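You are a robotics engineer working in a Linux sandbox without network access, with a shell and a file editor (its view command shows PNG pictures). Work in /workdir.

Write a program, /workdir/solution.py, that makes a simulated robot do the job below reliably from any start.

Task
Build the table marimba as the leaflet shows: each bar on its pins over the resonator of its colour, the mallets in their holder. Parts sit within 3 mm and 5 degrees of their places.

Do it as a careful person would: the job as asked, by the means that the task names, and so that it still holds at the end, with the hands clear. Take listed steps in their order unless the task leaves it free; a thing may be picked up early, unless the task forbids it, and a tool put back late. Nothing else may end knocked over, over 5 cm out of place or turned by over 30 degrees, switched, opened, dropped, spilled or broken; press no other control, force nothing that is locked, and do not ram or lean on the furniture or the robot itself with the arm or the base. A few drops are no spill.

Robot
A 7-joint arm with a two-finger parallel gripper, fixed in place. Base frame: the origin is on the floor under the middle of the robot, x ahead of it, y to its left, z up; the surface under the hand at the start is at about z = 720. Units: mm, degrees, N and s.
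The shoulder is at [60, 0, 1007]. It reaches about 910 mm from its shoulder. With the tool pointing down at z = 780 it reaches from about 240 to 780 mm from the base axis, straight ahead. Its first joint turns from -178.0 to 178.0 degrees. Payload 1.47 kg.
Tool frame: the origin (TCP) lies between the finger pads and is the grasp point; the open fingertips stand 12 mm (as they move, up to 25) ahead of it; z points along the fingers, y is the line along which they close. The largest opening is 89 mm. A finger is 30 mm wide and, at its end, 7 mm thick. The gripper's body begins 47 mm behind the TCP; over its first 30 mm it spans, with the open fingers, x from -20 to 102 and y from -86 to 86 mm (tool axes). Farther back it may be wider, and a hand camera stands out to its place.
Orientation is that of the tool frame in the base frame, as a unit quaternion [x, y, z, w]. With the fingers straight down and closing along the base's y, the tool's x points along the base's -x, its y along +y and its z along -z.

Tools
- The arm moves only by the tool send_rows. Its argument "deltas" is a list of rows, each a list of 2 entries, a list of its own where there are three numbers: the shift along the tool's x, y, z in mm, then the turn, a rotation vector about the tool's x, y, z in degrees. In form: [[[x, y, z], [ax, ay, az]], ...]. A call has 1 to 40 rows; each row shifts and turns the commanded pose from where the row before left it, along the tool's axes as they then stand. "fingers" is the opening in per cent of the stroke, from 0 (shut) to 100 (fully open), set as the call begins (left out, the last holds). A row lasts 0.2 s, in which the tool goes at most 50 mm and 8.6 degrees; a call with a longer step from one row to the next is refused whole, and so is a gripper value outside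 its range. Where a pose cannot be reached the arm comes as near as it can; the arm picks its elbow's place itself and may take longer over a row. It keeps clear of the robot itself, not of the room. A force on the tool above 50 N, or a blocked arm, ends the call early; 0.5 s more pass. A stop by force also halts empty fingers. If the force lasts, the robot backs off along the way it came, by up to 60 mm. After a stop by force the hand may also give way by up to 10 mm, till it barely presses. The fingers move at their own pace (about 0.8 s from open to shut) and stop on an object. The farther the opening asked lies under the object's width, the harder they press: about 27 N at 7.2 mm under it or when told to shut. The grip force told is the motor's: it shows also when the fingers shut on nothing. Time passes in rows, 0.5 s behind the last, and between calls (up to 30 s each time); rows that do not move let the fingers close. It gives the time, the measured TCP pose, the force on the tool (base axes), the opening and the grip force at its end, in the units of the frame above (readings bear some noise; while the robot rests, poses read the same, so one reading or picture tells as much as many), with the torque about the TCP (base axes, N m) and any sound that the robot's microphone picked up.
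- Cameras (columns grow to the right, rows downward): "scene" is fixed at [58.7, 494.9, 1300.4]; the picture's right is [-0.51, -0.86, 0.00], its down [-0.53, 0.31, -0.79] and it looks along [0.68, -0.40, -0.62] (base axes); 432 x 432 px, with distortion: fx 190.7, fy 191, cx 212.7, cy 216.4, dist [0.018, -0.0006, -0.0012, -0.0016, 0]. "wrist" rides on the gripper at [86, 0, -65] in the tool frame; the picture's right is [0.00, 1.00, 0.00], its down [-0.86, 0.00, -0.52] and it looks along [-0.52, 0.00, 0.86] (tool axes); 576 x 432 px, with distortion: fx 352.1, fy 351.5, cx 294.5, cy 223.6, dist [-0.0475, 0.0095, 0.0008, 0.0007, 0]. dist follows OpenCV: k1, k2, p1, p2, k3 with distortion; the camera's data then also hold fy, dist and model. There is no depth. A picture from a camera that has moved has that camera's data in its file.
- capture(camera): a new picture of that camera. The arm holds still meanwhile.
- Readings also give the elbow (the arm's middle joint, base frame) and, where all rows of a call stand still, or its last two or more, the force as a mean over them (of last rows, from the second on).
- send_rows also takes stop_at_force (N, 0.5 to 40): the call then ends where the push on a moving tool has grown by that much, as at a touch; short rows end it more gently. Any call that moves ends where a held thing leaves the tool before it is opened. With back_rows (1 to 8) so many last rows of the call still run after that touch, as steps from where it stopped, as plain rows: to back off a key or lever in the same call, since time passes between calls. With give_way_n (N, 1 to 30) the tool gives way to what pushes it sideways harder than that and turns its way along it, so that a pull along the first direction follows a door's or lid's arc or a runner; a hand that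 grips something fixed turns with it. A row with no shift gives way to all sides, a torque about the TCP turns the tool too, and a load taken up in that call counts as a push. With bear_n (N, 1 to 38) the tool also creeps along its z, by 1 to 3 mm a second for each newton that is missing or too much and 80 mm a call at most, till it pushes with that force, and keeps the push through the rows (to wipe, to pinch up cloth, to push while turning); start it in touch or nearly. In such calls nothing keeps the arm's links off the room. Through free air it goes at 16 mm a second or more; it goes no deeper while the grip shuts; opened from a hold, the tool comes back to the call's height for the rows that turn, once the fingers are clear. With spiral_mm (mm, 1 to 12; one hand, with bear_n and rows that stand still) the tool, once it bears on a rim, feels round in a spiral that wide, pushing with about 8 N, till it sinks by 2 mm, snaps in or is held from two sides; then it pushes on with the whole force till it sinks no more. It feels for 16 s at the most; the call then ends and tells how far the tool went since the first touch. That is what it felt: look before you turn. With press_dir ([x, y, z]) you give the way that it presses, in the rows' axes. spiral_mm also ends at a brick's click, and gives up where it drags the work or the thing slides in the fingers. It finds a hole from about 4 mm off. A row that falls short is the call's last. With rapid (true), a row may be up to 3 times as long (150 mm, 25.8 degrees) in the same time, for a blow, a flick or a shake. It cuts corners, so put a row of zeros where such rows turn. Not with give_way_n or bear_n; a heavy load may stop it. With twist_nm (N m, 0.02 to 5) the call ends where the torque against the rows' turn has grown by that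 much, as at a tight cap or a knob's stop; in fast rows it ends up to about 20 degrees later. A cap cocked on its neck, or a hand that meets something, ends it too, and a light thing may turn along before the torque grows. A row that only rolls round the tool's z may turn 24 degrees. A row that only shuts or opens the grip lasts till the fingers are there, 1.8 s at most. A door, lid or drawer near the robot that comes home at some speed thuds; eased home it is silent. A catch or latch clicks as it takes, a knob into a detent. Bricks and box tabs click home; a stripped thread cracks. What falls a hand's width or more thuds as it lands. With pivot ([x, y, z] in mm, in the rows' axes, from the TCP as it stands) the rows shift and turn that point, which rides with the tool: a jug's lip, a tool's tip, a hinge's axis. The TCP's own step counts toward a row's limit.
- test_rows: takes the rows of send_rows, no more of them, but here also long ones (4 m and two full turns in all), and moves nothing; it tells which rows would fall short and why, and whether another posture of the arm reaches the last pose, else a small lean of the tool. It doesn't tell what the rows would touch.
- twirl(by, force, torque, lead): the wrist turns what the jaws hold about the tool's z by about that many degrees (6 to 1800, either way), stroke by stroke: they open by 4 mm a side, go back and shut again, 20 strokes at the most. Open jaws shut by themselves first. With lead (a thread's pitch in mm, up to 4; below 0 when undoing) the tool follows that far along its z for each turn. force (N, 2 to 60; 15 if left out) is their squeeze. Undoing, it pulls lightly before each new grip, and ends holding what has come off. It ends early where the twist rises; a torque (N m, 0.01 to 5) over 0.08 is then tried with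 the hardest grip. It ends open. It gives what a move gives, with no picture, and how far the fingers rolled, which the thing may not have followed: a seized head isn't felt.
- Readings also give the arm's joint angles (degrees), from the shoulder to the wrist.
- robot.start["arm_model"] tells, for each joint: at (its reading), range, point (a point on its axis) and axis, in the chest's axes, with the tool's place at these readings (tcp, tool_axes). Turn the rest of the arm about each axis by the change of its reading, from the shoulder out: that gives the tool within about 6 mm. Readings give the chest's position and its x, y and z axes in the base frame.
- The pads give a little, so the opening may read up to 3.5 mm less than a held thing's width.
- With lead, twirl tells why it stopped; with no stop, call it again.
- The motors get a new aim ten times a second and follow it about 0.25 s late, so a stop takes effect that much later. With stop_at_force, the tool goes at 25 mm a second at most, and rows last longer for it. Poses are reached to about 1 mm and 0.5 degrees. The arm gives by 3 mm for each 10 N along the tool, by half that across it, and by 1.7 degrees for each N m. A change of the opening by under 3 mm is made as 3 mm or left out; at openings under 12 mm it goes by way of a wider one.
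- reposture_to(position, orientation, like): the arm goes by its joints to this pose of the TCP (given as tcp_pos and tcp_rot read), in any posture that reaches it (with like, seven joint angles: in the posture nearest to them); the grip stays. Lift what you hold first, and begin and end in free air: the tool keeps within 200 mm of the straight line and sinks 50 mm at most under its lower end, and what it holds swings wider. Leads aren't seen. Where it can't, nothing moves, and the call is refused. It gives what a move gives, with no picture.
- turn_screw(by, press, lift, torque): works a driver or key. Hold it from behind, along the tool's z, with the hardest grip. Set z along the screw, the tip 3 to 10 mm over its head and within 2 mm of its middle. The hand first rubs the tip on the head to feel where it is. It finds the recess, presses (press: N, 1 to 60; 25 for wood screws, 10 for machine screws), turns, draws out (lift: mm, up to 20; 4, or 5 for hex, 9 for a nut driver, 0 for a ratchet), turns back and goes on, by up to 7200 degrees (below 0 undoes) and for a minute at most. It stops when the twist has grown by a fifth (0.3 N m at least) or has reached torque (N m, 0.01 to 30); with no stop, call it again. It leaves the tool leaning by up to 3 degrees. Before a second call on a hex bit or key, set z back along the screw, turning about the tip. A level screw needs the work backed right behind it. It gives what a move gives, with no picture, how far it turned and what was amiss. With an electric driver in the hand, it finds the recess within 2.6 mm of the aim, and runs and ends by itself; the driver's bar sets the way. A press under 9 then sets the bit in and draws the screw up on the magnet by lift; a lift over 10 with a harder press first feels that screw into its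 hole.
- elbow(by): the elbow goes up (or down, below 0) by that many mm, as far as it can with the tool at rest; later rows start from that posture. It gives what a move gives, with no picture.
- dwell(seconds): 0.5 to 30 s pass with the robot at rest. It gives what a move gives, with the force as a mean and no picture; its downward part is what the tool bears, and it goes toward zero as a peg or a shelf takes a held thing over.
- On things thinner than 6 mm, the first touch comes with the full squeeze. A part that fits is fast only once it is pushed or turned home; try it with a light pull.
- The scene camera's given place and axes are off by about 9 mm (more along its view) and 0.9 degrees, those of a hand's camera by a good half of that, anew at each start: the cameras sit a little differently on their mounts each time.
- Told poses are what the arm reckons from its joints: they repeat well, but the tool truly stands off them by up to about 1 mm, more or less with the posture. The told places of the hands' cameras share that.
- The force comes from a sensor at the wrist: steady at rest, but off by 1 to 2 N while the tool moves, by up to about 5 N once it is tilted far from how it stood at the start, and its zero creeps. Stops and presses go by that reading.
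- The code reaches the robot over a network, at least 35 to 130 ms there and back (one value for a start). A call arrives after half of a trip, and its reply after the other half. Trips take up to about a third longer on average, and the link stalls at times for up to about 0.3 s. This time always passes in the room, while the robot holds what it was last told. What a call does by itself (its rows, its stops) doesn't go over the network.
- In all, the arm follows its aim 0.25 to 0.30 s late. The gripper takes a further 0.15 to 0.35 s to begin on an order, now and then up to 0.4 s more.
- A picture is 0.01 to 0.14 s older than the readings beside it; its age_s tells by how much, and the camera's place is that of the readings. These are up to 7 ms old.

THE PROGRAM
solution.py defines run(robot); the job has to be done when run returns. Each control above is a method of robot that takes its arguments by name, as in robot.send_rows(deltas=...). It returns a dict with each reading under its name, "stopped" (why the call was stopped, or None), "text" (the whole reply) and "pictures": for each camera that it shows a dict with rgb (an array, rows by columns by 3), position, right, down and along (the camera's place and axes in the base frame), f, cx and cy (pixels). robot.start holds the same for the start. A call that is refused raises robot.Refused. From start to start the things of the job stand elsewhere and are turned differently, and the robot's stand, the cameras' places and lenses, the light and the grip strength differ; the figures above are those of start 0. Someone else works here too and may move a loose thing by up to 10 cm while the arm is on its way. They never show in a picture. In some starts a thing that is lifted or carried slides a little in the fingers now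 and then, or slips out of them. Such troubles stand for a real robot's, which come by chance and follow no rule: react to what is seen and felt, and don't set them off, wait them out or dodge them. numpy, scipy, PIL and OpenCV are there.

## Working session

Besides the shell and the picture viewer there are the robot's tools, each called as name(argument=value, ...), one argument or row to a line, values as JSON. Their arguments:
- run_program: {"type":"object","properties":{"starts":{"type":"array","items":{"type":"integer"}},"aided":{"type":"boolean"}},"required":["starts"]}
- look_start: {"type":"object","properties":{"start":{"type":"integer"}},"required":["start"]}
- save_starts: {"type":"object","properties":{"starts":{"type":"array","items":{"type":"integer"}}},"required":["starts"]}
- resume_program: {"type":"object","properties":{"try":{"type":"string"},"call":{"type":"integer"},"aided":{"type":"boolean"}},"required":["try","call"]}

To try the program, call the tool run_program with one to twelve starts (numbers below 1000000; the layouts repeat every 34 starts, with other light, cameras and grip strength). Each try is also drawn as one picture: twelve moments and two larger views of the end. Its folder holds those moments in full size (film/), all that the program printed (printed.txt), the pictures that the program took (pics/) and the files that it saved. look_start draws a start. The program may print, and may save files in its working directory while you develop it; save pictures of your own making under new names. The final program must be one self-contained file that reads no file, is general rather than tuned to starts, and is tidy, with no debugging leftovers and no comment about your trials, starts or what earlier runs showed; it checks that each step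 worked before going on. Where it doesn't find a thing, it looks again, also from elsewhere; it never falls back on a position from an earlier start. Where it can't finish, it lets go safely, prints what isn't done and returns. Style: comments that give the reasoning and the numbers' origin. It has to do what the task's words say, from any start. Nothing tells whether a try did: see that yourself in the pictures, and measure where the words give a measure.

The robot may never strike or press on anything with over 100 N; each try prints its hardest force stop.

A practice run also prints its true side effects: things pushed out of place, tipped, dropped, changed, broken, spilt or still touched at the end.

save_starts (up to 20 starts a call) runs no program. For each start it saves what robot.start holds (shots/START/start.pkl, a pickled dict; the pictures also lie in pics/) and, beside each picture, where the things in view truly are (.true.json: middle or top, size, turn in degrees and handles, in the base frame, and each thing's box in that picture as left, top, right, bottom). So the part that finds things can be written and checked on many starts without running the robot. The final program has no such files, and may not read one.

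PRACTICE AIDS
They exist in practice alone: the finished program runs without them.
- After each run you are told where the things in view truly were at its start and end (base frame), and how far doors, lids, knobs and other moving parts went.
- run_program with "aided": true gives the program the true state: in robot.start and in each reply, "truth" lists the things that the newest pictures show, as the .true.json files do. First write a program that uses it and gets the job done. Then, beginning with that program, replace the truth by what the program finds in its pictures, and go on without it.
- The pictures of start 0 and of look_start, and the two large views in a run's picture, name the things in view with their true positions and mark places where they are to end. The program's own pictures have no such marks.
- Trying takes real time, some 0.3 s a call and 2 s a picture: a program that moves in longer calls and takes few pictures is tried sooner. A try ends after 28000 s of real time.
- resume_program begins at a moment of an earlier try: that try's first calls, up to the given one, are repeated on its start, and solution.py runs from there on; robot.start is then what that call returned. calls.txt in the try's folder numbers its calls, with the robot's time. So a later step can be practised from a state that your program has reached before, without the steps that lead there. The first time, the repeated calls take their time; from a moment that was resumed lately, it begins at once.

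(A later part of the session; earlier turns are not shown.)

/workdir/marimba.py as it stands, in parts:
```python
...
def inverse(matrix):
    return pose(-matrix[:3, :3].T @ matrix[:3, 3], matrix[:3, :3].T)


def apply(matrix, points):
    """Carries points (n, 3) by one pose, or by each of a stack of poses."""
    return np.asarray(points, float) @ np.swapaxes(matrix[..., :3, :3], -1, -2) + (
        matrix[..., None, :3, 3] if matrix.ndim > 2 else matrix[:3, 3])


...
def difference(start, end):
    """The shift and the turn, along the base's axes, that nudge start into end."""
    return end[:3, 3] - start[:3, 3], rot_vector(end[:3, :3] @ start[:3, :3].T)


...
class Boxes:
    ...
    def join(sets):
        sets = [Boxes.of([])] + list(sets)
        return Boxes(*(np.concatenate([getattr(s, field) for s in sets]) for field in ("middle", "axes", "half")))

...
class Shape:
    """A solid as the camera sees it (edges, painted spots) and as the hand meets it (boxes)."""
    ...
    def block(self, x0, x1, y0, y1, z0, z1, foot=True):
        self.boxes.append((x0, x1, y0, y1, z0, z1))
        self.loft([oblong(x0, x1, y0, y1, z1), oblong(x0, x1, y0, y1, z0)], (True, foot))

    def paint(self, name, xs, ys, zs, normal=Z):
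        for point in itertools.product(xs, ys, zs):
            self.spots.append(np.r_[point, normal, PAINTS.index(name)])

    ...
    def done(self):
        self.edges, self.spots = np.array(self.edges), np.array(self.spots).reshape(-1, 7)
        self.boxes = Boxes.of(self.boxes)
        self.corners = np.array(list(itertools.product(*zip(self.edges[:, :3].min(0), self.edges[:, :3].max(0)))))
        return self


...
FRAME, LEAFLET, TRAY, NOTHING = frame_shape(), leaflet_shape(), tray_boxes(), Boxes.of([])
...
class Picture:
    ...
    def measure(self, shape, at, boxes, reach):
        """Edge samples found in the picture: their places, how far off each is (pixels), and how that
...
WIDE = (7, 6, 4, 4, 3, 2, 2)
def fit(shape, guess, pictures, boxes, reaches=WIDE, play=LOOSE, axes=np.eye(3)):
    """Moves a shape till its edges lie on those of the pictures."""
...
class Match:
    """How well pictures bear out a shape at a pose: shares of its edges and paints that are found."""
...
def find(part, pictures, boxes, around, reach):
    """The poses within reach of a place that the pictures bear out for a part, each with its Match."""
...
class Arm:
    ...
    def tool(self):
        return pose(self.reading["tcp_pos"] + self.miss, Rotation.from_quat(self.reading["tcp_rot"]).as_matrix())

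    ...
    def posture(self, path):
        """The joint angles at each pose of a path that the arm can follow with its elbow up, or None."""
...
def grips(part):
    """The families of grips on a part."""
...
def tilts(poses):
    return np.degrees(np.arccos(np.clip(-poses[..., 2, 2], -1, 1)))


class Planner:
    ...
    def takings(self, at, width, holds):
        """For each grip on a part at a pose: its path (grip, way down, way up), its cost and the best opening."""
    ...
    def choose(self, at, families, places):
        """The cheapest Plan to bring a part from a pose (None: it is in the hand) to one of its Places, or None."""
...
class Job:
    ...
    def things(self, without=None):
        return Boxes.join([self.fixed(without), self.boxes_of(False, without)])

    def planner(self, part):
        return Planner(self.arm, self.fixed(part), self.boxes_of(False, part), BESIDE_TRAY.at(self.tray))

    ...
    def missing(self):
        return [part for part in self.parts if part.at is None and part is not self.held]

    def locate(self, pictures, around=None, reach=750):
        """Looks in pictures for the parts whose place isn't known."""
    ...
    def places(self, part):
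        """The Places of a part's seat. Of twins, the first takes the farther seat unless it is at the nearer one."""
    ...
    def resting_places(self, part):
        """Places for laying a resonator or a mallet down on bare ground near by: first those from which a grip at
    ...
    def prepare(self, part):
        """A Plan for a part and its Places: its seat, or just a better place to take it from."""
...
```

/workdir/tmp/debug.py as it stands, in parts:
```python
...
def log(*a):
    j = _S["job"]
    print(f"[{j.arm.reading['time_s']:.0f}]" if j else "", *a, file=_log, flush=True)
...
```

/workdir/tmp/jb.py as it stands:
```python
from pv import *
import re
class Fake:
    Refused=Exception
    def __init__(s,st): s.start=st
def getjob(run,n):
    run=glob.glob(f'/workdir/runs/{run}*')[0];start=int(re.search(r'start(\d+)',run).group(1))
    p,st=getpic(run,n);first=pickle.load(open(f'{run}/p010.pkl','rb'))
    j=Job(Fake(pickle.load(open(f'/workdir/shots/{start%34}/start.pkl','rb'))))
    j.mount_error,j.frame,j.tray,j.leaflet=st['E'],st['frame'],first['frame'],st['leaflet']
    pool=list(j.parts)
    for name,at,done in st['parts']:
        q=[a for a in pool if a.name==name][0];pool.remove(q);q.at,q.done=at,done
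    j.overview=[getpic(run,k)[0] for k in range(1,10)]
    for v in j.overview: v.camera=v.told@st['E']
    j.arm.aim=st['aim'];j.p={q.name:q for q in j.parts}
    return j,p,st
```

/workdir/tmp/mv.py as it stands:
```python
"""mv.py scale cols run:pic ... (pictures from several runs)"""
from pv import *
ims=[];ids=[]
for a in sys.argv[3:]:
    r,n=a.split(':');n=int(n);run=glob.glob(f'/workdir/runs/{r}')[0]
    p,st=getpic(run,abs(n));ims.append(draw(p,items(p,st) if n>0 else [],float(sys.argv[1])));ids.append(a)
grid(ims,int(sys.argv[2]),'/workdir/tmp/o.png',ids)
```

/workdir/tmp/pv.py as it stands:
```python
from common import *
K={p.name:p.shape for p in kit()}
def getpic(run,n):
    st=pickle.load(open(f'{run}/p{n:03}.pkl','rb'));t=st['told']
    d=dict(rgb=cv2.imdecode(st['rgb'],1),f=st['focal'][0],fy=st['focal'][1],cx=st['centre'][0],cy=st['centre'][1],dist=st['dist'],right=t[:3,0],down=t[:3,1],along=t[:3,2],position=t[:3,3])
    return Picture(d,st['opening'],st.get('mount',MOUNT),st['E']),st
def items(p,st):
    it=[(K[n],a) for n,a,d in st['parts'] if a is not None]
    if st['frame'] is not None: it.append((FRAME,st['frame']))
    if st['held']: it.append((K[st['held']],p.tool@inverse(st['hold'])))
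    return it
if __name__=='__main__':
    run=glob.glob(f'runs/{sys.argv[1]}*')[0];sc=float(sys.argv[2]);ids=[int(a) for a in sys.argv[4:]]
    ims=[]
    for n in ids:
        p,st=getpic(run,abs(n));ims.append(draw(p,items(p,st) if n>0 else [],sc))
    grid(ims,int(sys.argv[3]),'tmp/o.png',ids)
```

```bash
cd /workdir && export OMP_NUM_THREADS=1 OPENBLAS_NUM_THREADS=1 && cd tmp && cat > t30.py <<'E'
from jb import *
import glob,re,marimba
fine=Shape(3);fine.block(-168.9,168.9,-3.05,3.05,-24,24);fine.paint('pale',[0],[0],[24]);fine.done()
for run in sorted(glob.glob('/workdir/runs/019*')+glob.glob('/workdir/runs/022*')):
    lines=open(run+'/log.txt').read().split('\n');n=0;fresh=False;cur=''
    for l in lines:
        m=re.search(r' pic (\d+)',l)
        if m:n=int(m.group(1))
        if ' cost ' in l: cur=l
        if 'took:' in l: fresh=True
        if 'held: change' in l and 'PANEL' in cur and fresh:
            fresh=False
            p,st=getpic(run,n);guess=p.tool@inverse(st['hold']);ax=p.tool[:3,:3];out=[]
            for play in ((0.4,0.5,0.4,0.3,0.3,0.3),(0.1,1,6,1,0.1,1),(0.1,1,6,1,8,1)):
                at=fit(fine,guess,[p],NOTHING,(12,9)+WIDE,play,ax)
                pts,off,ch=p.measure(fine,at,fine.boxes.at(at),2)
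                d=(np.array(difference(guess,at))@ax).ravel()
                out.append('y%.1f z%.1f p%.1f med %.2f e %.2f'%(d[1],d[2],d[4],np.median(abs(off)),Match(fine,at,[p],NOTHING,1.2).edges))
            print(run[-11:],n,len(off),' | '.join(out))
E
python t30.py
```

```text
019_start10 35 53 y0.2 z0.2 p-0.1 med 0.28 e 0.91 | y0.1 z0.7 p0.0 med 0.25 e 0.93 | y0.1 z1.1 p0.4 med 0.21 e 0.91
019_start12 38 48 y-0.2 z-0.2 p0.1 med 0.11 e 0.90 | y-0.2 z-0.5 p0.0 med 0.10 e 0.92 | y-0.2 z-0.3 p0.1 med 0.11 e 0.92
019_start13 56 64 y-0.0 z-0.0 p0.0 med 0.37 e 0.94 | y-0.0 z-0.2 p0.0 med 0.35 e 0.93 | y-0.0 z-1.5 p-3.3 med 0.32 e 0.94
019_start18 47 58 y-0.2 z0.0 p-0.0 med 0.18 e 0.92 | y-0.2 z0.1 p-0.0 med 0.18 e 0.92 | y-0.2 z-0.7 p-0.7 med 0.20 e 0.90
019_start19 38 63 y0.5 z0.1 p0.0 med 0.26 e 0.92 | y0.4 z0.2 p0.0 med 0.26 e 0.94 | y0.4 z2.4 p1.8 med 0.22 e 0.93
/019_start2 48 60 y-0.2 z0.0 p-0.0 med 0.31 e 0.89 | y-0.2 z0.1 p0.0 med 0.29 e 0.89 | y-0.2 z-0.4 p-0.5 med 0.29 e 0.92
019_start22 65 74 y0.1 z-0.2 p0.0 med 0.38 e 0.91 | y0.1 z-5.9 p-0.0 med 0.36 e 0.86 | y0.2 z-5.9 p-3.4 med 0.39 e 0.94
/019_start4 41 55 y0.3 z-0.0 p0.0 med 0.18 e 0.93 | y0.3 z-0.0 p0.0 med 0.17 e 0.93 | y0.3 z-0.0 p-0.0 med 0.17 e 0.93
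/019_start7 78 55 y-0.2 z0.1 p0.0 med 0.25 e 0.93 | y-0.2 z0.1 p0.0 med 0.24 e 0.93 | y-0.2 z1.4 p1.0 med 0.21 e 0.92
/019_start9 50 39 y-0.1 z0.0 p0.0 med 0.12 e 0.90 | y-0.1 z0.4 p0.0 med 0.12 e 0.91 | y-0.1 z0.4 p1.0 med 0.10 e 0.91
022_start10 35 46 y0.0 z0.2 p-0.2 med 0.26 e 0.87 | y0.0 z0.8 p-0.0 med 0.25 e 0.87 | y0.0 z-0.4 p-1.4 med 0.23 e 0.90
022_start13 38 66 y0.1 z0.0 p-0.0 med 0.35 e 0.94 | y0.1 z0.1 p-0.0 med 0.34 e 0.94 | y0.1 z-0.2 p-0.3 med 0.34 e 0.94
022_start14 38 51 y0.1 z0.1 p0.0 med 0.24 e 0.92 | y0.1 z1.6 p-0.0 med 0.15 e 0.89 | y0.1 z1.0 p-0.7 med 0.12 e 0.93
022_start20 35 50 y0.0 z-0.0 p0.0 med 0.14 e 0.93 | y0.0 z-0.1 p0.0 med 0.13 e 0.93 | y0.0 z1.0 p1.0 med 0.14 e 0.93
022_start22 38 84 y0.3 z0.1 p0.0 med 0.28 e 0.93 | y0.3 z1.1 p0.0 med 0.30 e 0.93 | y0.3 z1.4 p0.4 med 0.34 e 0.93
022_start24 51 49 y0.1 z0.1 p-0.0 med 0.19 e 0.88 | y-0.0 z0.6 p-0.0 med 0.14 e 0.91 | y0.0 z0.3 p-0.1 med 0.13 e 0.89
022_start28 35 59 y0.0 z-0.0 p-0.0 med 0.16 e 0.81 | y0.0 z-0.1 p-0.0 med 0.15 e 0.81 | y0.1 z-0.7 p-0.5 med 0.16 e 0.83
022_start31 36 65 y0.3 z0.1 p-0.0 med 0.25 e 0.91 | y0.3 z0.3 p0.0 med 0.25 e 0.91 | y0.3 z1.2 p0.3 med 0.32 e 0.94
022_start33 35 29 y-0.0 z0.0 p-0.0 med 0.17 e 0.77 | y0.0 z0.0 p-0.0 med 0.17 e 0.75 | y0.0 z-0.1 p-0.4 med 0.16 e 0.72
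022_start33 51 29 y-0.0 z-0.0 p0.0 med 0.16 e 0.69 | y-0.0 z-0.2 p0.0 med 0.16 e 0.72 | y-0.0 z-0.2 p0.0 med 0.16 e 0.72
/022_start6 57 53 y-0.2 z0.3 p-0.2 med 0.65 e 0.56 | y-0.1 z5.2 p-0.0 med 0.28 e 0.91 | y-0.3 z-0.3 p-5.8 med 0.25 e 0.81
```

```bash
cd /workdir && echo "== 13"; sed 's/  */ /g' runs/022_start13/log.txt | awk '/MALLET/{f=1} f' | grep -v "lag" | cut -c1-150 | head -40; echo "== 24"; sed 's/  */ /g' runs/022_start24/log.txt | awk '/BLUE BAR/{f=1} f' | sed 's/ lag.*//' | cut -c1-150 | head -70 | tr '\n' '|' | sed 's/|\[[0-9]*\] pic/ p/g' | tr '|' '\n'
```

```text
== 13
[604] MALLET [ 519. -468. 876.] cost 1.9 w24/38 tilt 1/0 drop 0 final True hold [ 0. 0. 11.28]
[610] approach: moved [-1.91 0.33 0.01 -0. -0.42 -0. ]
[616] took: width 23.0 20.4 F [-0.1, 0.3, -0.1]
[621] held: change [ 0.36 0.15 -0. -0.26 -0.35 -0.02] edges 0.91 paint 1.00 n 54
[626] lowered [ 0.38 -0.17 0.19 -0.17 0.08 0.01] F [-0.1, 0.3, 0.4] T [-0.06, -0.03, 0.0]
[634] sits mallet 1 edges 0.86 n 40 [ 3.89 0.23 -0.05 -0.29 1.52 -0.05]
[634] MALLET [ 591. -465. 876.] cost 2.0 w24/38 tilt 10/10 drop 0 final True hold [ 0. 1.96 11.11]
[640] approach: moved [ 0.42 0.32 -0. -0. 0. -2.13]
[646] took: width 22.6 20.8 F [-0.3, 0.4, -0.1]
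[650] swing False the held thing left the tool; the commanded pose is now the measured one [-27. 6. 0. 85. 5. 80. -28.] [-28. 8. -1. 82. 2. 79. -11.]
[650] ! travel the mallet slipped out of the fingers
[650] ! line_up the mallet slipped out of the fingers
[650] ! put the mallet slipped out of the fingers
[660] sits red bar 3 edges 0.97 n 334 [ 0.9 0.62 0.21 -0.01 0.01 0.04]
[660] sits orange bar 3 edges 0.98 n 319 [ 0.34 0.19 0.19 0. 0.01 -0.02]
[660] sits yellow bar 3 edges 0.98 n 308 [ 1.04 0.04 0.15 0.01 -0. -0.1 ]
[660] sits green bar 3 edges 0.98 n 228 [ 0.96 0.23 0.09 -0. -0.04 -0.18]
[660] sits teal bar 3 edges 0.97 n 187 [ 1.11 0.1 0.1 0. -0.04 -0.42]
[660] sits blue bar 3 edges 0.98 n 230 [ 1.37 0.28 0.09 0.01 -0.03 0.14]
[660] sits purple bar 3 edges 0.98 n 215 [ 0.16 0.05 0.04 0. -0.02 0.06]
[660] sits mallet 3 edges 0.91 n 76 [ 4.2 0.12 -0.04 0.4 1.43 0.08]
[668] located; missing []
[668] MALLET [ 321. -176. 731.] cost 4.9 w24/31 tilt 10/10 drop 0 final False hold [ 0. 18.23 3.89]
[677] approach: moved [-0.01 -0.1 -0. 0. 0. 0.32]
[683] took: width 23.0 21.1 F [-0.4, 0.3, -0.1]
[690] held: change [ 0.7 0.14 -0.99 -1.04 -1.96 -0.12] edges 0.88 paint 0.20 n 28
[695] lowered [ 0.32 -0.32 -0.09 -0.06 0.17 0.17] F [-0.5, 0.6, 0.6] T [-0.04, -0.08, 0.01]
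[698] MALLET [ 405. -535. 732.] cost 6.0 w24/38 tilt 40/50 drop 0 final True hold [ 0. 17.74 5.75]
[705] approach: moved [ 0.52 -0.7 -0.86 0. 0. 0.6 ]
[712] took: width 23.0 20.4 F [-0.4, 0.6, 0.1]
[714] swing False None [-46. 35. 0. 52. 41. 126. 59.] [-70. 24. 1. 88. 43. 65. -95.]
[723] ! travel the mallet slipped out of the fingers
[723] ! line_up the mallet slipped out of the fingers
[723] ! put the mallet slipped out of the fingers
[737] sits red bar 3 edges 0.96 n 320 [ 0.83 0.83 0.18 -0.01 0.03 -0.03]
[737] sits orange bar 3 edges 0.93 n 318 [ 0.3 0.35 0.14 0. 0.01 -0.06]
[737] sits yellow bar 3 edges 0.91 n 298 [ 1.07 0.17 0.1 0.01 0.02 -0.12]
[737] sits green bar 3 edges 0.88 n 239 [ 0.98 0.24 0.06 0. -0.02 -0.14]
[737] sits teal bar 3 edges 0.86 n 211 [ 1.09 0.07 0.04 0.01 -0.01 -0.14]
[737] sits blue bar 3 edges 0.92 n 220 [1.3 0.19 0.04 0. 0. 0.17]
== 24
[774] BLUE BAR [ 460. -425. 741.] cost 2.4 w28/42 tilt 6/0 drop 0 final True hold [ 0. 0. 24.14] p 97
[782] approach: moved [ 0.56 0.45 0.03 -0.04 0.05 0.17]
[790] took: width 28.0 21.1 F [0.0, 0.0, -0.1]
[793] swing False the held thing left the tool; the commanded pose is now the measured one [-12. 22. 0. 91. 0. 68. -12.] [-40. 26. -1. 83. -4. 74. 129
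[793] ! travel the blue bar slipped out of the fingers
[793] ! line_up the blue bar slipped out of the fingers
[793] ! put the blue bar slipped out of the fingers
[793] PURPLE BAR [609. 429. 726.] cost 3.7 w28/35 tilt 0/0 drop 0 final True hold [36. 0. 24.14] p 98
[801] located; missing ['blue bar']
[801] approach: moved [-0.07 0.26 -0. -0. -0. 0.05]
[808] took: width 28.0 20.8 F [0.2, 0.0, -0.3] p 99
[815] held: change [-0.11 0.08 -0.04 0. 0.13 -0.13] edges 0.83 paint 1.00 n 66
[820] lowered [ 0.07 -0.23 0.41 -0. -0.39 0.26] F [-0.4, 0.2, 0.7] T [-0.05, -0.06, 0.01] p 100
[823] sits purple bar 1 edges 0.93 n 76 [ 0.02 0.03 -0.02 -0. -0.01 0.23] p 101 p 102 p 103
[833] sits red bar 3 edges 0.96 n 321 [-0.83 0.56 -0.14 0.01 0.01 0.31]
[833] sits orange bar 3 edges 0.97 n 314 [ 0.68 0.28 -0.09 -0. 0.04 0.25]
[833] sits yellow bar 3 edges 0.97 n 276 [ 0.72 0.08 -0.06 -0.01 0.01 0.07]
[833] sits green bar 3 edges 0.96 n 281 [ 0.24 0.14 -0.05 -0. -0. 0.11]
[833] sits teal bar 3 edges 0.97 n 295 [ 0.32 -0.21 -0. -0. 0.01 0.09]
[833] sits purple bar 3 edges 0.94 n 183 [ 0.25 -0.23 0. 0. 0.04 0.57] p 104 p 105
[840] located; missing []
[840] BLUE BAR [ 477. -406. 742.] cost 2.1 w28/42 tilt 0/0 drop 0 final True hold [ 7. 0. 24.14] p 106
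[846] approach: moved [ 0.19 -0.3 0. 0. -0. -0.1 ]
[854] took: width 28.0 21.2 F [-0.3, -0.2, -0.3] p 107
[859] held: change [ 0.44 0.12 4.6 0.19 2.47 -0.19] edges 0.94 paint 1.00 n 76 p 108
[860] held: change [-0.01 -0.03 0.03 0.02 -0.04 0. ] edges 0.93 paint 1.00 n 76
[865] ! lower the blue bar slipped out of the fingers
[865] ! put the blue bar slipped out of the fingers
[866] stop: stopped in row 3: the held thing left the tool; the commanded pose is now the measured one F [-0.2, 0.0, 0.2] T [-0.03, -0.03, 0.01] w 0.0
[866] ! travel a move was cut short p 109 p 110 p 111
[876] sits red bar 3 edges 0.97 n 317 [-0.35 -0.54 -0.07 -0. 0.04 -0. ]
[876] sits orange bar 3 edges 0.96 n 322 [ 1.01 -0.67 -0.01 0. 0.02 -0.04]
[876] sits yellow bar 3 edges 0.99 n 280 [ 1.02 -0.77 0.01 -0. 0.01 -0.19]
[876] sits green bar 3 edges 0.97 n 233 [ 0.57 -0.8 0.02 0. 0.01 -0.19]
[876] sits teal bar 3 edges 0.97 n 195 [ 0.96 -0.75 0.05 -0. 0.01 -0.07]
[876] sits purple bar 3 edges 0.95 n 158 [ 1.1 -0.61 0.06 0. 0.02 0.24] p 112 p 113
[884] located; missing ['blue bar'] p 114 p 115 p 116 p 117 p 118 p 119 p 120 p 121
[908] located; missing ['blue bar'] p 122 p 123 p 124
[918] ! travel there is no free way p 125 p 126 p 127
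```

```bash
cd /workdir && sed 's/  */ /g' runs/022_start13/log.txt | awk '/^\[737\]/{f=1} f' | grep -v " sits " | sed 's/ lag.* q / q/' | cut -c1-150 | head -50; python - <<'E'
from PIL import Image
im=Image.open('/workdir/runs/022_start13/film.png');print(im.size)
w,h=im.size;im.crop((0,int(h*0.55),w,h)).save('/workdir/tmp/o.png')
E
```

```text
[737] pic 94 q[-30. -14. -0. 124. 19. 48. 23.]
[740] pic 95 q[-22. -8. 1. 122. -26. 53. 94.]
[745] pic 96 q[ -31. -7. -3. 120. 27. 56. -100.]
[745] located; missing ['mallet']
[751] pic 97 q[ 45. -15. -1. 126. -30. 46. 62.]
[754] pic 98 q[ 35. 10. -4. 100. 16. 54. -47.]
[755] pic 99 q[ 18. 0. -5. 108. -4. 66. -75.]
[758] pic 100 q[ -16. -3. -4. 112. 24. 75. -163.]
[762] pic 101 q[ -7. -44. -0. 152. 4. 48. -9.]
[764] pic 102 q[-20. 4. -1. 103. 4. 67. 67.]
[766] pic 103 q[-34. 15. -1. 91. -13. 57. 40.]
[770] pic 104 q[-41. -6. -8. 117. 31. 48. -67.]
[770] located; missing []
[770] ! prepare the hand finds no room to take the mallet
[770] ! approach the hand finds no room to take the mallet
[778] pic 105 q[ 14. -23. -0. 136. -12. 40. -42.]
[782] pic 106 q[ -16. -3. -3. 112. 24. 76. -163.]
[786] pic 107 q[-29. -14. -1. 124. 19. 48. 23.]
[790] pic 108 q[-25. -2. 2. 117. -27. 50. 95.]
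[795] pic 109 q[ -22. -1. -13. 115. 28. 53. -102.]
[795] located; missing ['mallet']
[800] swing False the held thing left the tool; the commanded pose is now the measured one [ 44. -15. 0. 126. -30. 45. 62.] [ 40. -16. -2. 129. -28. 4
[803] pic 110 q[ 45. -15. -1. 126. -30. 46. 62.]
[806] pic 111 q[ 34. 10. -3. 100. 16. 54. -46.]
[808] pic 112 q[ 24. -0. -10. 108. -3. 66. -75.]
[810] pic 113 q[ -10. -3. -9. 112. 24. 75. -164.]
[814] pic 114 q[ -7. -44. -0. 151. 4. 48. -9.]
[816] pic 115 q[-20. 4. -2. 103. 5. 67. 67.]
[818] pic 116 q[-34. 15. -2. 91. -13. 58. 40.]
[821] pic 117 q[-46. -6. -3. 118. 32. 48. -68.]
[821] located; missing ['mallet']
[828] pic 118 q[ 41. -32. 2. 144. -26. 30. 34.]
[831] pic 119 q[ 34. 5. -3. 103. 19. 59. -73.]
[833] pic 120 q[ 15. -5. 1. 110. -3. 71. -98.]
[840] pic 121 q[-55. -22. 33. 119. 26. 79. 172.]
[840] swing False None [-26. -57. 0. 157. 30. 59. -62.] [-55. -22. 33. 119. 26. 79. 172.]
[843] swing False None [-26. -57. 0. 157. 30. 59. -62.] [-42. -10. 1. 90. 0. 80. 54.]
[843] swing False None [-26. -57. 0. 155. 30. 60. -62.] [-42. -10. 1. 90. 0. 80. 54.]
[845] swing False None [-26. -57. 0. 155. 30. 60. -62.] [-33. -10. -0. 90. -0. 80. -4.]
[845] swing False None [-28. -54. 0. 141. 28. 71. -58.] [-33. -10. -0. 90. -0. 80. -4.]
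[846] swing False None [-28. -54. 0. 141. 28. 71. -58.] [-29. -10. -1. 90. 0. 80. -31.]
[846] ! travel there is no free way
[849] pic 122 q[ -36. -38. 1. 143. 35. 75. -100.]
[852] pic 123 q[-28. -22. -1. 138. 25. 39. 23.]
[854] pic 124 q[-43. -1. -4. 114. 17. 39. -9.]
[857] pic 125 q[ -48. -2. -15. 109. 42. 70. -104.]
[857] located; missing []
[857] MALLET [505. 237. 743.] cost 8.4 w24/31 tilt 48/60 drop 0 final True hold [ 0. 18.47 2.58]
[864] ! travel there is no free way
[864] ! approach there is no free way
(1280, 1000)
```

View /workdir/tmp/o.png

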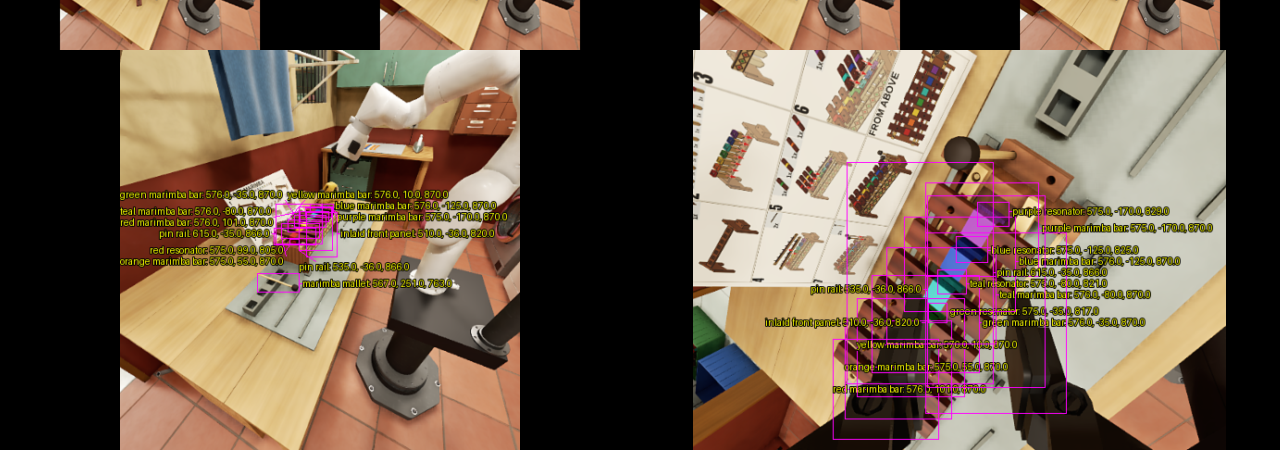

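```bash
cd /workdir && awk '$2>=705 && $2<=728 || ($3>=705 && $3<=728)' runs/022_start13/calls.txt | cut -c1-220 | head -20; head -3 runs/022_start13/calls.txt; ls runs/022_start13/film; grep -n "swing False" runs/022*/log.txt | grep -v "held thing" | sed 's/  */ /g' | cut -c1-150
```

```text
441 705.2 s send_rows
442 705.3 s capture
443 706.6 s send_rows
444 709.0 s send_rows
445 710.3 s send_rows
446 711.9 s send_rows
447 714.0 s send_rows
448 716.4 s reposture_to
449 719.9 s reposture_to
450 721.8 s send_rows
451 723.0 s send_rows
452 724.3 s send_rows
1 3.5 s reposture_to
2 3.6 s capture
3 6.5 s reposture_to
00_0s.png
01_49s.png
02_89s.png
03_115s.png
04_166s.png
05_208s.png
06_291s.png
07_361s.png
08_502s.png
09_619s.png
10_806s.png
11_877s.png
runs/022_start10/log.txt:70:[244] swing False None [ 34. 31. 0. 76. -49. 108. -56.] [ 36. 51. -3. 45. -24. 93. 110.]
runs/022_start13/log.txt:255:[714] swing False None [-46. 35. 0. 52. 41. 126. 59.] [-70. 24. 1. 88. 43. 65. -95.]
runs/022_start13/log.txt:312:[840] swing False None [-26. -57. 0. 157. 30. 59. -62.] [-55. -22. 33. 119. 26. 79. 172.]
runs/022_start13/log.txt:313:[843] swing False None [-26. -57. 0. 157. 30. 59. -62.] [-42. -10. 1. 90. 0. 80. 54.]
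runs/022_start13/log.txt:314:[843] swing False None [-26. -57. 0. 155. 30. 60. -62.] [-42. -10. 1. 90. 0. 80. 54.]
runs/022_start13/log.txt:315:[845] swing False None [-26. -57. 0. 155. 30. 60. -62.] [-33. -10. -0. 90. -0. 80. -4.]
runs/022_start13/log.txt:316:[845] swing False None [-28. -54. 0. 141. 28. 71. -58.] [-33. -10. -0. 90. -0. 80. -4.]
runs/022_start13/log.txt:317:[846] swing False None [-28. -54. 0. 141. 28. 71. -58.] [-29. -10. -1. 90. 0. 80. -31.]
runs/022_start14/log.txt:70:[252] swing False None [ 50. 43. 0. 61. 18. 66. 118.] [ 36. 41. 1. 60. -16. 87. -61.]
runs/022_start33/log.txt:151:[504] swing False None [-26. -57. 0. 157. 30. 59. -62.] [-54. -22. 32. 119. 26. 79. 172.]
runs/022_start33/log.txt:152:[507] swing False None [-26. -57. 0. 157. 30. 59. -62.] [-40. -10. 0. 90. 0. 80. 55.]
runs/022_start33/log.txt:153:[507] swing False None [-26. -57. 0. 157. 30. 59. -62.] [-40. -10. 0. 90. 0. 80. 55.]
runs/022_start33/log.txt:154:[509] swing False None [-26. -57. 0. 157. 30. 59. -62.] [-32. -10. -1. 90. -0. 80. -4.]
runs/022_start33/log.txt:155:[509] swing False None [-27. -56. 0. 150. 29. 64. -60.] [-32. -10. -1. 90. -0. 80. -4.]
runs/022_start33/log.txt:156:[511] swing False None [-27. -56. 0. 150. 29. 64. -60.] [-28. -10. -2. 90. -0. 80. -32.]
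runs/022_start33/log.txt:193:[622] swing False None [-26. -57. 0. 157. 30. 59. -62.] [-56. -22. 34. 119. 27. 79. 171.]
runs/022_start33/log.txt:194:[625] swing False None [-26. -57. 0. 157. 30. 59. -62.] [-43. -10. 2. 90. 0. 80. 54.]
runs/022_start33/log.txt:195:[625] swing False None [-26. -57. 0. 157. 30. 59. -62.] [-43. -10. 2. 90. 0. 80. 54.]
runs/022_start33/log.txt:196:[628] swing False None [-26. -57. 0. 157. 30. 59. -62.] [-34. -10. -0. 90. 0. 80. -4.]
runs/022_start33/log.txt:197:[628] swing False None [-27. -56. 0. 150. 29. 64. -60.] [-34. -10. -0. 90. 0. 80. -4.]
runs/022_start33/log.txt:198:[630] swing False None [-27. -56. 0. 150. 29. 64. -60.] [-30. -10. -0. 90. -0. 80. -32.]
runs/022_start6/log.txt:212:[609] swing False None [-54. -78. 0. 161. 34. 88. -78.] [-75. -49. 34. 131. 38. 97. 151.]
runs/022_start6/log.txt:213:[612] swing False None [-54. -78. 0. 161. 34. 88. -78.] [-67. -10. 2. 90. 0. 80. 36.]
runs/022_start6/log.txt:214:[612] swing False None [-54. -78. 0. 161. 34. 88. -78.] [-67. -10. 2. 90. 0. 80. 36.]
runs/022_start6/log.txt:215:[614] swing False None [-54. -78. 0. 161. 34. 88. -78.] [-59. -10. -1. 90. -0. 80. -21.]
runs/022_start6/log.txt:216:[614] swing False None [-56. -74. 0. 153. 34. 92. -77.] [-59. -10. -1. 90. -0. 80. -21.]
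runs/022_start6/log.txt:217:[616] swing False None [-56. -74. 0. 153. 34. 92. -77.] [-55. -10. -2. 90. -1. 80. -49.]
runs/022_start6/log.txt:219:[616] swing False None [ -53. -54. 0. 150. 33. 93. -110.] [-55. -10. -2. 90. -1. 80. -49.]
runs/022_start6/log.txt:220:[618] swing False None [ -53. -54. 0. 150. 33. 93. -110.] [-50. -10. -3. 90. -1. 80. -79.]
runs/022_start6/log.txt:221:[618] swing False None [ -53. -54. 0. 150. 33. 93. -110.] [-50. -10. -3. 90. -1. 80. -79.]
runs/022_start6/log.txt:222:[619] swing False None [ -53. -54. 0. 150. 33. 93. -110.] [-48. -10. -4. 90. -1. 80. -94.]
runs/022_start6/log.txt:223:[619] swing False None [ -54. -53. 0. 143. 33. 98. -108.] [-48. -10. -4. 90. -1. 80. -94.]
runs/022_start6/log.txt:224:[620] swing False None [ -54. -53. 0. 143. 33. 98. -108.] [ -46. -10. -4. 90. -1. 80. -101.]
runs/022_start6/log.txt:261:[728] swing False None [-54. -78. 0. 161. 34. 88. -78.] [-75. -49. 34. 131. 38. 97. 151.]
runs/022_start6/log.txt:262:[731] swing False None [-54. -78. 0. 161. 34. 88. -78.] [-67. -10. 2. 90. 1. 80. 36.]
runs/022_start6/log.txt:263:[731] swing False None [-54. -78. 0. 161. 34. 88. -78.] [-67. -10. 2. 90. 1. 80. 36.]
runs/022_start6/log.txt:264:[733] swing False None [-54. -78. 0. 161. 34. 88. -78.] [-59. -10. -1. 90. -0. 80. -21.]
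runs/022_start6/log.txt:265:[733] swing False None [-56. -74. 0. 153. 34. 92. -77.] [-59. -10. -1. 90. -0. 80. -21.]
runs/022_start6/log.txt:266:[735] swing False None [-56. -74. 0. 153. 34. 92. -77.] [-55. -10. -2. 90. -0. 80. -49.]
runs/022_start6/log.txt:268:[735] swing False None [ -53. -54. 0. 150. 33. 93. -110.] [-55. -10. -2. 90. -0. 80. -49.]
runs/022_start6/log.txt:269:[736] swing False None [ -53. -54. 0. 150. 33. 93. -110.] [-50. -10. -3. 90. -1. 80. -79.]
runs/022_start6/log.txt:270:[736] swing False None [ -53. -54. 0. 150. 33. 93. -110.] [-50. -10. -3. 90. -1. 80. -79.]
runs/022_start6/log.txt:271:[738] swing False None [ -53. -54. 0. 150. 33. 93. -110.] [-48. -10. -4. 90. -1. 80. -94.]
runs/022_start6/log.txt:272:[738] swing False None [ -54. -53. 0. 143. 33. 98. -108.] [-48. -10. -4. 90. -1. 80. -94.]
runs/022_start6/log.txt:273:[739] swing False None [ -54. -53. 0. 143. 33. 98. -108.] [ -46. -10. -4. 90. -1. 80. -101.]
runs/022_start6/log.txt:301:[816] swing False None [-54. -78. 0. 161. 34. 88. -78.] [-75. -49. 34. 131. 38. 97. 151.]
runs/022_start6/log.txt:302:[820] swing False None [-54. -78. 0. 161. 34. 88. -78.] [-67. -10. 2. 90. 0. 80. 36.]
runs/022_start6/log.txt:303:[820] swing False None [-54. -78. 0. 161. 34. 88. -78.] [-67. -10. 2. 90. 0. 80. 36.]
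runs/022_start6/log.txt:304:[822] swing False None [-54. -78. 0. 161. 34. 88. -78.] [-59. -10. -2. 90. -0. 80. -21.]
runs/022_start6/log.txt:305:[822] swing False None [-56. -74. 0. 153. 34. 92. -77.] [-59. -10. -2. 90. -0. 80. -21.]
runs/022_start6/log.txt:306:[823] swing False None [-56. -74. 0. 153. 34. 92. -77.] [-54. -10. -2. 90. -0. 80. -49.]
runs/022_start6/log.txt:308:[823] swing False None [ -53. -54. 0. 150. 33. 93. -110.] [-54. -10. -2. 90. -0. 80. -49.]
runs/022_start6/log.txt:309:[825] swing False None [ -53. -54. 0. 150. 33. 93. -110.] [-50. -10. -4. 90. -1. 80. -79.]
runs/022_start6/log.txt:310:[825] swing False None [ -53. -54. 0. 150. 33. 93. -110.] [-50. -10. -4. 90. -1. 80. -79.]
runs/022_start6/log.txt:311:[826] swing False None [ -53. -54. 0. 150. 33. 93. -110.] [-47. -10. -4. 90. -1. 80. -94.]
runs/022_start6/log.txt:312:[826] swing False None [ -54. -53. 0. 143. 33. 98. -108.] [-47. -10. -4. 90. -1. 80. -94.]
runs/022_start6/log.txt:313:[827] swing False None [ -54. -53. 0. 143. 33. 98. -108.] [ -46. -10. -4. 90. -1. 80. -100.]
```

```bash
cd /workdir && export OMP_NUM_THREADS=1 OPENBLAS_NUM_THREADS=1 && cd tmp && cat > t31.py <<'E'
from jb import *
R='/workdir/runs/022_start13'
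for ids in (range(97,105),range(110,118),range(118,126)):
    j,p,st=getjob('022_start13',ids[-1]);j.overview=[getpic(R,k)[0] for k in ids]
    part=j.missing()[0]
    t=time.time();f=find(part,j.overview,j.things(),apply(j.tray,(-100,0,0)),750)
    print([(a[:3,3].round(1),a[:3,2].round(2),round(m.edges,2),round(m.paint,2)) for a,m in f][:3],time.time()-t)
    j.locate(j.overview)
    if part.at is None: continue
    at=part.at;pickle.dump(at,open('mal13.pkl','wb'))
    part.grips=grips(part);pl=j.planner(part);w,h,c=part.grips[0]
    paths,cost,op=pl.takings(at,w,h);print('takings',np.isfinite(cost).sum(),len(cost),np.sort(cost)[:5])
    rp=j.resting_places(part);print([len(r.goals) for r in rp])
    for r in rp:
        o=pl.choose(at,part.grips,r);print(o and (o.cost,tilts(o.path[0])))
    plan=pl.choose(at,part.grips,j.places(part));print(plan and (plan.cost,j.arm.posture(plan.path[[0,3]])))
E
python t31.py; cd ..; python tmp/mv.py 1.2 2 022_start13:-97 022_start13:-99
```

```text
[(array([ 595.8, -283. ,  749.9]), array([-0.25,  0.95,  0.19]), np.float64(0.64), np.float64(1.0))] 4.412722110748291
takings 0 1956 [inf inf inf inf inf]
[16, 56]
None
None
None
[] 4.494237184524536
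[(array([504.9, 237.4, 742.7]), array([-0.93, -0.21, -0.31]), np.float64(0.94), np.float64(0.96)), (array([ 603.6, -232. ,  924.1]), array([ 0.03, -0.01,  1.  ]), np.float64(0.96), np.float64(0.9)), (array([ 603.5, -232. ,  924.2]), array([ 0.03, -0.01,  1.  ]), np.float64(0.97), np.float64(0.9))] 4.840813636779785
takings 22 1956 [1.41 1.41 1.47 1.52 1.65]
[16, 36]
(np.float64(6.293115087894428), np.float64(2.1839697704389165))
(np.float64(6.276792086618409), np.float64(2.1839697704389165))
(np.float64(8.361567561729046), array([[  30.71,   20.95,    0.  ,  135.41, -149.18,   26.07,  163.91],
       [  32.42,    4.79,    0.  ,  147.48, -141.39,   23.11,  157.02]]))
```

View /workdir/tmp/o.png

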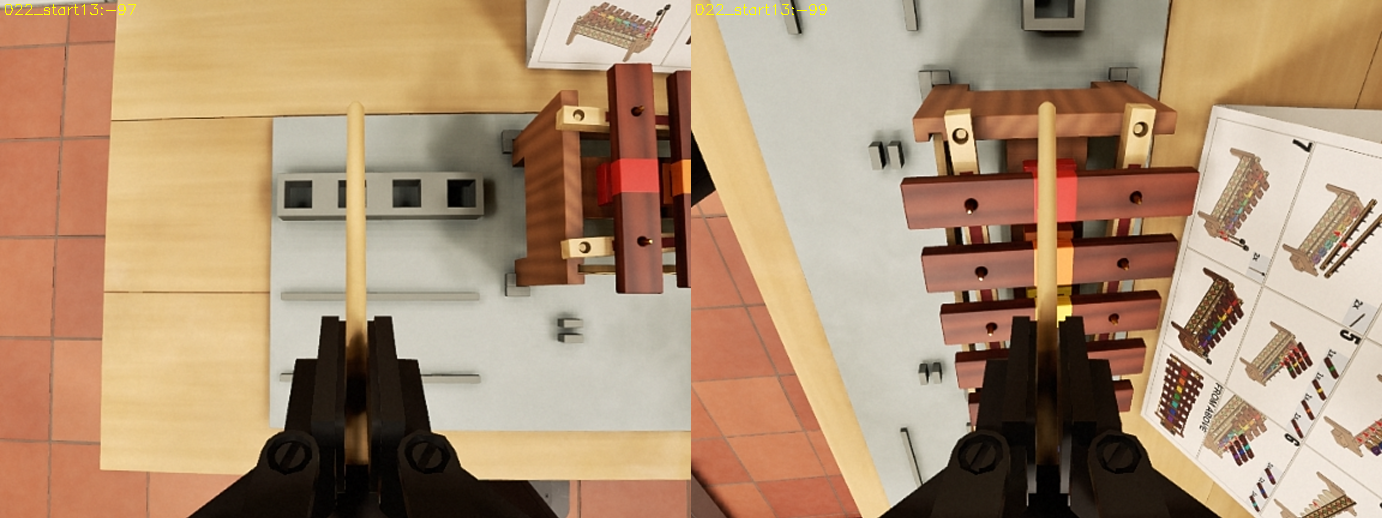

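```bash
cd /workdir && cat > solution.py <<'E'
import cv2,numpy as np
def run(robot):
    s=robot.start
    print({k:s[k] for k in ('tcp_pos','tcp_rot','grip_width','force','joint angles')})
    for c in ('wrist','scene'):
        p=robot.capture(camera=c)['pictures'][c]
        cv2.imwrite(f'a_{c}.png',p['rgb'][:,:,::-1])
E
```

```text
(no output)
```

resume_program(
  try="022_start13",
  call=449,
)

```text
start 13: the program ran to its end; ended at 720 s after 2 calls; force stops 0; side effects: marimba mallet is still touched; picture: runs/023_start13/film.png
truly, at the start (base frame, mm): red resonator middle [673.0, 253.0, 742.0], turned 117.0 degrees; red marimba bar middle [443.0, -350.0, 742.0], turned -90.0 degrees; orange resonator middle [656.0, -400.0, 777.0], turned -70.0 degrees; orange marimba bar middle [443.0, 205.0, 742.0], turned -90.0 degrees; yellow resonator middle [590.0, 370.0, 773.0], turned -90.0 degrees; yellow marimba bar middle [443.0, 315.0, 742.0], turned -90.0 degrees; green resonator middle [500.0, -400.0, 769.0], turned -83.0 degrees; green marimba bar middle [443.0, -295.0, 742.0], turned -90.0 degrees; teal resonator middle [654.0, 193.0, 765.0], turned -67.0 degrees; teal marimba bar middle [460.0, 418.0, 737.0], turned -144.0 degrees; blue resonator middle [590.0, -350.0, 761.0], turned -90.0 degrees; blue marimba bar middle [355.0, -407.0, 736.0], turned -99.0 degrees; purple resonator middle [643.0, 371.0, 757.0], turned -112.0 degrees; purple marimba bar middle [443.0, 260.0, 742.0], turned -90.0 degrees; inlaid front panel middle [451.0, -40.0, 753.0], turned -90.0 degrees; pin rail middle [407.0, -40.0, 745.0], turned -90.0 degrees
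truly, at the end (base frame, mm): red resonator middle [575.0, 99.0, 805.0], turned 0.0 degrees; red marimba bar middle [576.0, 101.0, 870.0], turned -90.0 degrees; orange marimba bar middle [575.0, 55.0, 870.0], turned -90.0 degrees; yellow resonator middle [575.0, 10.0, 813.0], turned 0.0 degrees; yellow marimba bar middle [576.0, 10.0, 870.0], turned -90.0 degrees; green resonator middle [575.0, -35.0, 817.0], turned -90.0 degrees; green marimba bar middle [576.0, -35.0, 870.0], turned -90.0 degrees; teal marimba bar middle [576.0, -80.0, 870.0], turned 90.0 degrees; blue marimba bar middle [576.0, -125.0, 870.0], turned -90.0 degrees; purple marimba bar middle [575.0, -170.0, 870.0], turned -90.0 degrees; inlaid front panel middle [510.0, -36.0, 820.0], turned -90.0 degrees; pin rail middle [535.0, -36.0, 866.0], turned -87.0 degrees; marimba mallet middle [507.0, -204.0, 1054.0], turned -104.0 degrees; pin rail middle [615.0, -35.0, 866.0], turned 86.0 degrees; marimba mallet middle [601.0, -232.0, 857.0], turned -89.0 degrees; marimba frame middle [575.0, -50.0, 795.0], turned -90.0 degrees
{'tcp_pos': [505.3, -228.9, 1127.7], 'tcp_rot': [0.641, -0.641, -0.298, -0.298], 'grip_width': 23.0, 'force': [-0.6, 0.3, -0.1], 'joint angles': [-46.9, 34.5, 1.9, 52.2, 40.2, 125.6, 59.4]}
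```

```bash
cd /workdir && export OMP_NUM_THREADS=1 && python - <<'E'
import cv2,numpy as np,pickle
a=cv2.imread('runs/023_start13/a_wrist.png');b=cv2.imread('runs/023_start13/a_scene.png')
b=cv2.resize(b[110:326,100:316],None,fx=2,fy=2,interpolation=cv2.INTER_CUBIC)
cv2.imwrite('tmp/o.png',np.hstack([a,b]))
E
cd tmp; python - <<'E'
from jb import *
j,p,st=getjob('022_start13',91)
part=[q for q in j.parts if not q.done][0];print(part.at)
part.moves=1
plan,places=j.prepare(part);print(plan.cost,plan.hold,plan.goal@plan.hold,places.rise)
E
```

```text
[[   0.12    0.     -0.99  405.5 ]
 [  -0.99   -0.     -0.12 -534.77]
 [  -0.      1.      0.    732.19]
 [   0.      0.      0.      1.  ]]
6.00100731465479 [[ 0.    1.    0.    0.  ]
 [ 0.64  0.   -0.77 17.74]
 [-0.77  0.   -0.64  5.75]
 [ 0.    0.    0.    1.  ]] [[  -0.     -1.     -0.    551.43]
 [  -0.64    0.      0.77 -249.55]
 [  -0.77    0.     -0.64  929.47]
 [   0.      0.      0.      1.  ]] 42.0
```

View /workdir/tmp/o.png

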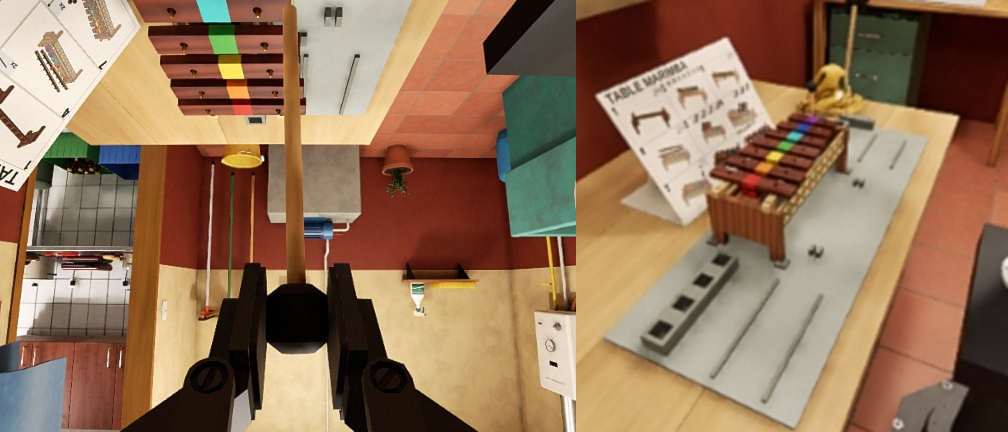

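```bash
cd /workdir && sed 's/  */ /g' runs/022_start22/log.txt | grep -B4 -A6 "! take" | sed 's/ lag.* q / q/' | cut -c1-150; echo; sed 's/  */ /g' runs/022_start6/log.txt | grep -B4 -A5 "! take" | sed 's/ lag.* q / q/' | cut -c1-150; echo;  sed 's/  */ /g' runs/022_start24/log.txt | awk '/RED RESON/{f=1} /PANEL/{f=0} f' | grep -v "sits.* 3 edges" | sed 's/ lag.* q / q/' | cut -c1-150 | head -48
```

```text
[521] sits green bar 3 edges 0.98 n 277 [ 0.85 -0.26 0.03 -0. 0. 0.02]
[521] TEAL BAR [367. 424. 731.] cost 2.8 w28/42 tilt 9/0 drop 0 final True hold [ 0. 0. 24.14]
[530] pic 67 q[ 56. 27. 1. 103. -7. 58. 80.]
[530] approach: moved [-0.39 -0.03 0.15 -0.03 -0.04 0.1 ]
[538] ! take the fingers did not close on the teal bar as they should
[538] BLUE BAR [ 394. -406. 742.] cost 1.3 w28/42 tilt 0/0 drop 0 final True hold [ 0. 0. 22.14]
[545] pic 68 q[-50. 20. -1. 114. 0. 46. -51.]
[545] located; missing ['teal bar']
[545] approach: moved [-0.21 0.23 0. 0. -0. -0.05]
[553] took: width 28.0 28.0 F [0.2, -0.6, -1.2]
[559] pic 69 q[-18. 5. 4. 118. -0. 56. -15.]

[352] pic 43 q[-56. 53. -1. 59. -8. 73. -56.]
[352] GREEN RESONATOR [ 366. -575. 738.] cost 6.3 w32/46 tilt 37/50 drop 0 final True hold [-14.59 0. 15.38]
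[360] pic 44 q[-78. 38. 2. 95. 47. 51. 68.]
[360] approach: moved [-2.66 0.17 0. 0. -0. -0.07]
[369] ! take the fingers did not close on the green resonator as they should
[374] pic 45 q[ 19. -45. 0. 150. -13. 49. -38.]
[377] pic 46 q[ -24. -21. -1. 129. 23. 78. -168.]
[382] pic 47 q[-38. -31. -1. 137. 22. 55. 14.]
[382] sits red resonator 3 edges 0.93 n 168 [ 0.27 -0.12 0.08 0.02 -0.01 0.26]
[382] sits orange resonator 3 edges 0.98 n 193 [ 0.5 0.27 0.07 0.02 -0. 0.13]

[240] RED RESONATOR [707. 325. 746.] cost 1.5 w26/40 tilt 8/10 drop 0 final False hold [-18.93 0. -55.16]
[247] pic 28 q[ 26. 71. -1. 27. -7. 85. 111.]
[247] approach: moved [ 0.12 0.15 0. -0. 0. 0.07]
[254] took: width 26.0 20.4 F [-0.2, 0.1, -0.6]
[262] pic 29 q[ 44. 67. 2. 43. 7. 65. -58.]
[262] held: change [-0.48 -0.3 9.88 0.51 7.55 0.24] edges 0.82 paint 1.00 n 68
[262] ! line_up the red resonator has slid too far in the fingers
[262] ! put the red resonator has slid too far in the fingers
[276] lowered [ 0.73 -0.16 1.74 0.04 -0.03 0.06] F [-0.2, 0.1, 0.6] T [-0.05, -0.04, 0.01]
[285] pic 30 q[ 13. -13. -2. 128. -11. 38. -43.]
[288] pic 31 q[ -18. 6. 0. 101. 24. 76. -161.]
[293] pic 32 q[-21. -6. -5. 116. 17. 47. 27.]
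[296] pic 33 q[ 21. -3. 11. 122. -44. 37. 120.]
[302] pic 34 q[ 28. -4. -4. 124. 42. 32. -114.]
[302] located; missing []
[302] RED RESONATOR [706. 325. 746.] cost 1.5 w26/40 tilt 8/10 drop 0 final False hold [-18.93 0. -55.16]
[313] pic 35 q[ 26. 69. -2. 30. -6. 84. 110.]
[313] approach: moved [ 0.25 0.55 0. -0. 0. 0.02]
[320] took: width 26.0 21.1 F [-0.1, 0.1, -0.6]
[328] pic 36 q[ 44. 67. 2. 43. 8. 65. -59.]
[328] held: change [ 0.12 -0.05 -0.26 -0. 0.18 0.05] edges 0.76 paint 0.20 n 47
[333] lowered [ 0.52 0.21 -0.42 -0.05 -0.03 -0.28] F [-1.4, -0.9, 4.7] T [-0.23, -0.06, -0.06]
[336] pic 37 q[ 44. 66. 2. 41. 7. 68. -58.]
[336] RED RESONATOR [575. 485. 737.] cost 7.1 w32/46 tilt 38/50 drop 0 final True hold [-14.59 0. 15.38]
[344] pic 38 q[ 26. 44. 6. 87. 46. 45. -103.]
[344] approach: moved [-0.51 0.42 -0. -0. -0. 0.03]
[349] ! take the fingers met something on their way to the red resonator
[352] pic 39 q[ 12. -13. 0. 128. -10. 38. -44.]
[356] pic 40 q[ -10. 6. -8. 101. 25. 76. -162.]
[360] pic 41 q[-26. -6. -1. 116. 17. 47. 27.]
[364] pic 42 q[ 31. -1. 19. 118. -40. 41. 117.]
[369] pic 43 q[ 31. -2. 10. 121. 39. 35. -108.]
[369] located; missing []
[369] RED RESONATOR [630. 470. 735.] cost 8.0 w32/46 tilt 38/50 drop 10 final True hold [-19.09 0. 10.02]
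[374] pic 44 q[ 23. 52. 6. 74. 42. 50. -98.]
[374] approach: moved [-1.15 -1.08 1.73 -0. -0. -0.2 ]
[381] took: width 32.0 20.8 F [0.1, 0.1, -0.1]
[386] pic 45 q[ 29. 39. 0. 70. -42. 98. -56.]
[386] held: change [ 0.21 -0.03 0.15 0.02 -0.12 -0.04] edges 0.87 paint 0.76 n 66
[394] lowered [ 0.35 -0. 9.38 -0.07 0.03 -0.15] F [-0.5, -0.3, -0.5] T [-0.02, -0.06, 0.07]
[397] pic 46 q[ 29. 40. -0. 72. -42. 96. -54.]
[397] sits red resonator 1 edges 0.90 n 58 [ 0.17 -2.46 0.04 -0.01 0. -0.66]
[401] pic 47 q[ 12. -13. -0. 128. -11. 38. -44.]
[404] pic 48 q[ -16. 6. -1. 101. 24. 76. -161.]
[409] pic 49 q[-20. -6. -6. 116. 17. 47. 27.]
```

```bash
cd /workdir && grep -h "TEAL BAR" runs/022_start22/log.txt | sed 's/  */ /g'| cut -c1-110;  grep -h "GREEN RES" runs/022_start6/log.txt | sed 's/  */ /g'| cut -c1-110; python tmp/mv.py 1.1 3 022_start22:67 022_start6:44 022_start24:38
```

```text
[521] TEAL BAR [367. 424. 731.] cost 2.8 w28/42 tilt 9/0 drop 0 final True hold [ 0. 0. 24.14]
[611] TEAL BAR [378. 492. 726.] cost 2.7 w28/42 tilt 0/0 drop 0 final True hold [ 0. 0. 24.14]
[145] GREEN RESONATOR [ 568. -433. 811.] cost 1.8 w32/46 tilt 0/0 drop 0 final True hold [ 0. 0. 15.92]
[280] GREEN RESONATOR [ 706. -335. 744.] cost 1.3 w26/40 tilt 1/10 drop 0 final False hold [-18.93 0. -43.16]
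[288] GREEN RESONATOR [ 708. -338. 738.] cost 1.3 w26/40 tilt 3/0 drop 0 final False hold [-19.22 0. -32. ]
[322] GREEN RESONATOR [ 584. -464. 745.] cost 1.9 w26/40 tilt 23/10 drop 0 final False hold [-24.83 0. -36.38]
[352] GREEN RESONATOR [ 366. -575. 738.] cost 6.3 w32/46 tilt 37/50 drop 0 final True hold [-14.59 0. 15.38]
[390] GREEN RESONATOR [ 358. -511. 738.] cost 8.0 w32/46 tilt 47/40 drop 10 final True hold [-21.38 0. 8.59]
```

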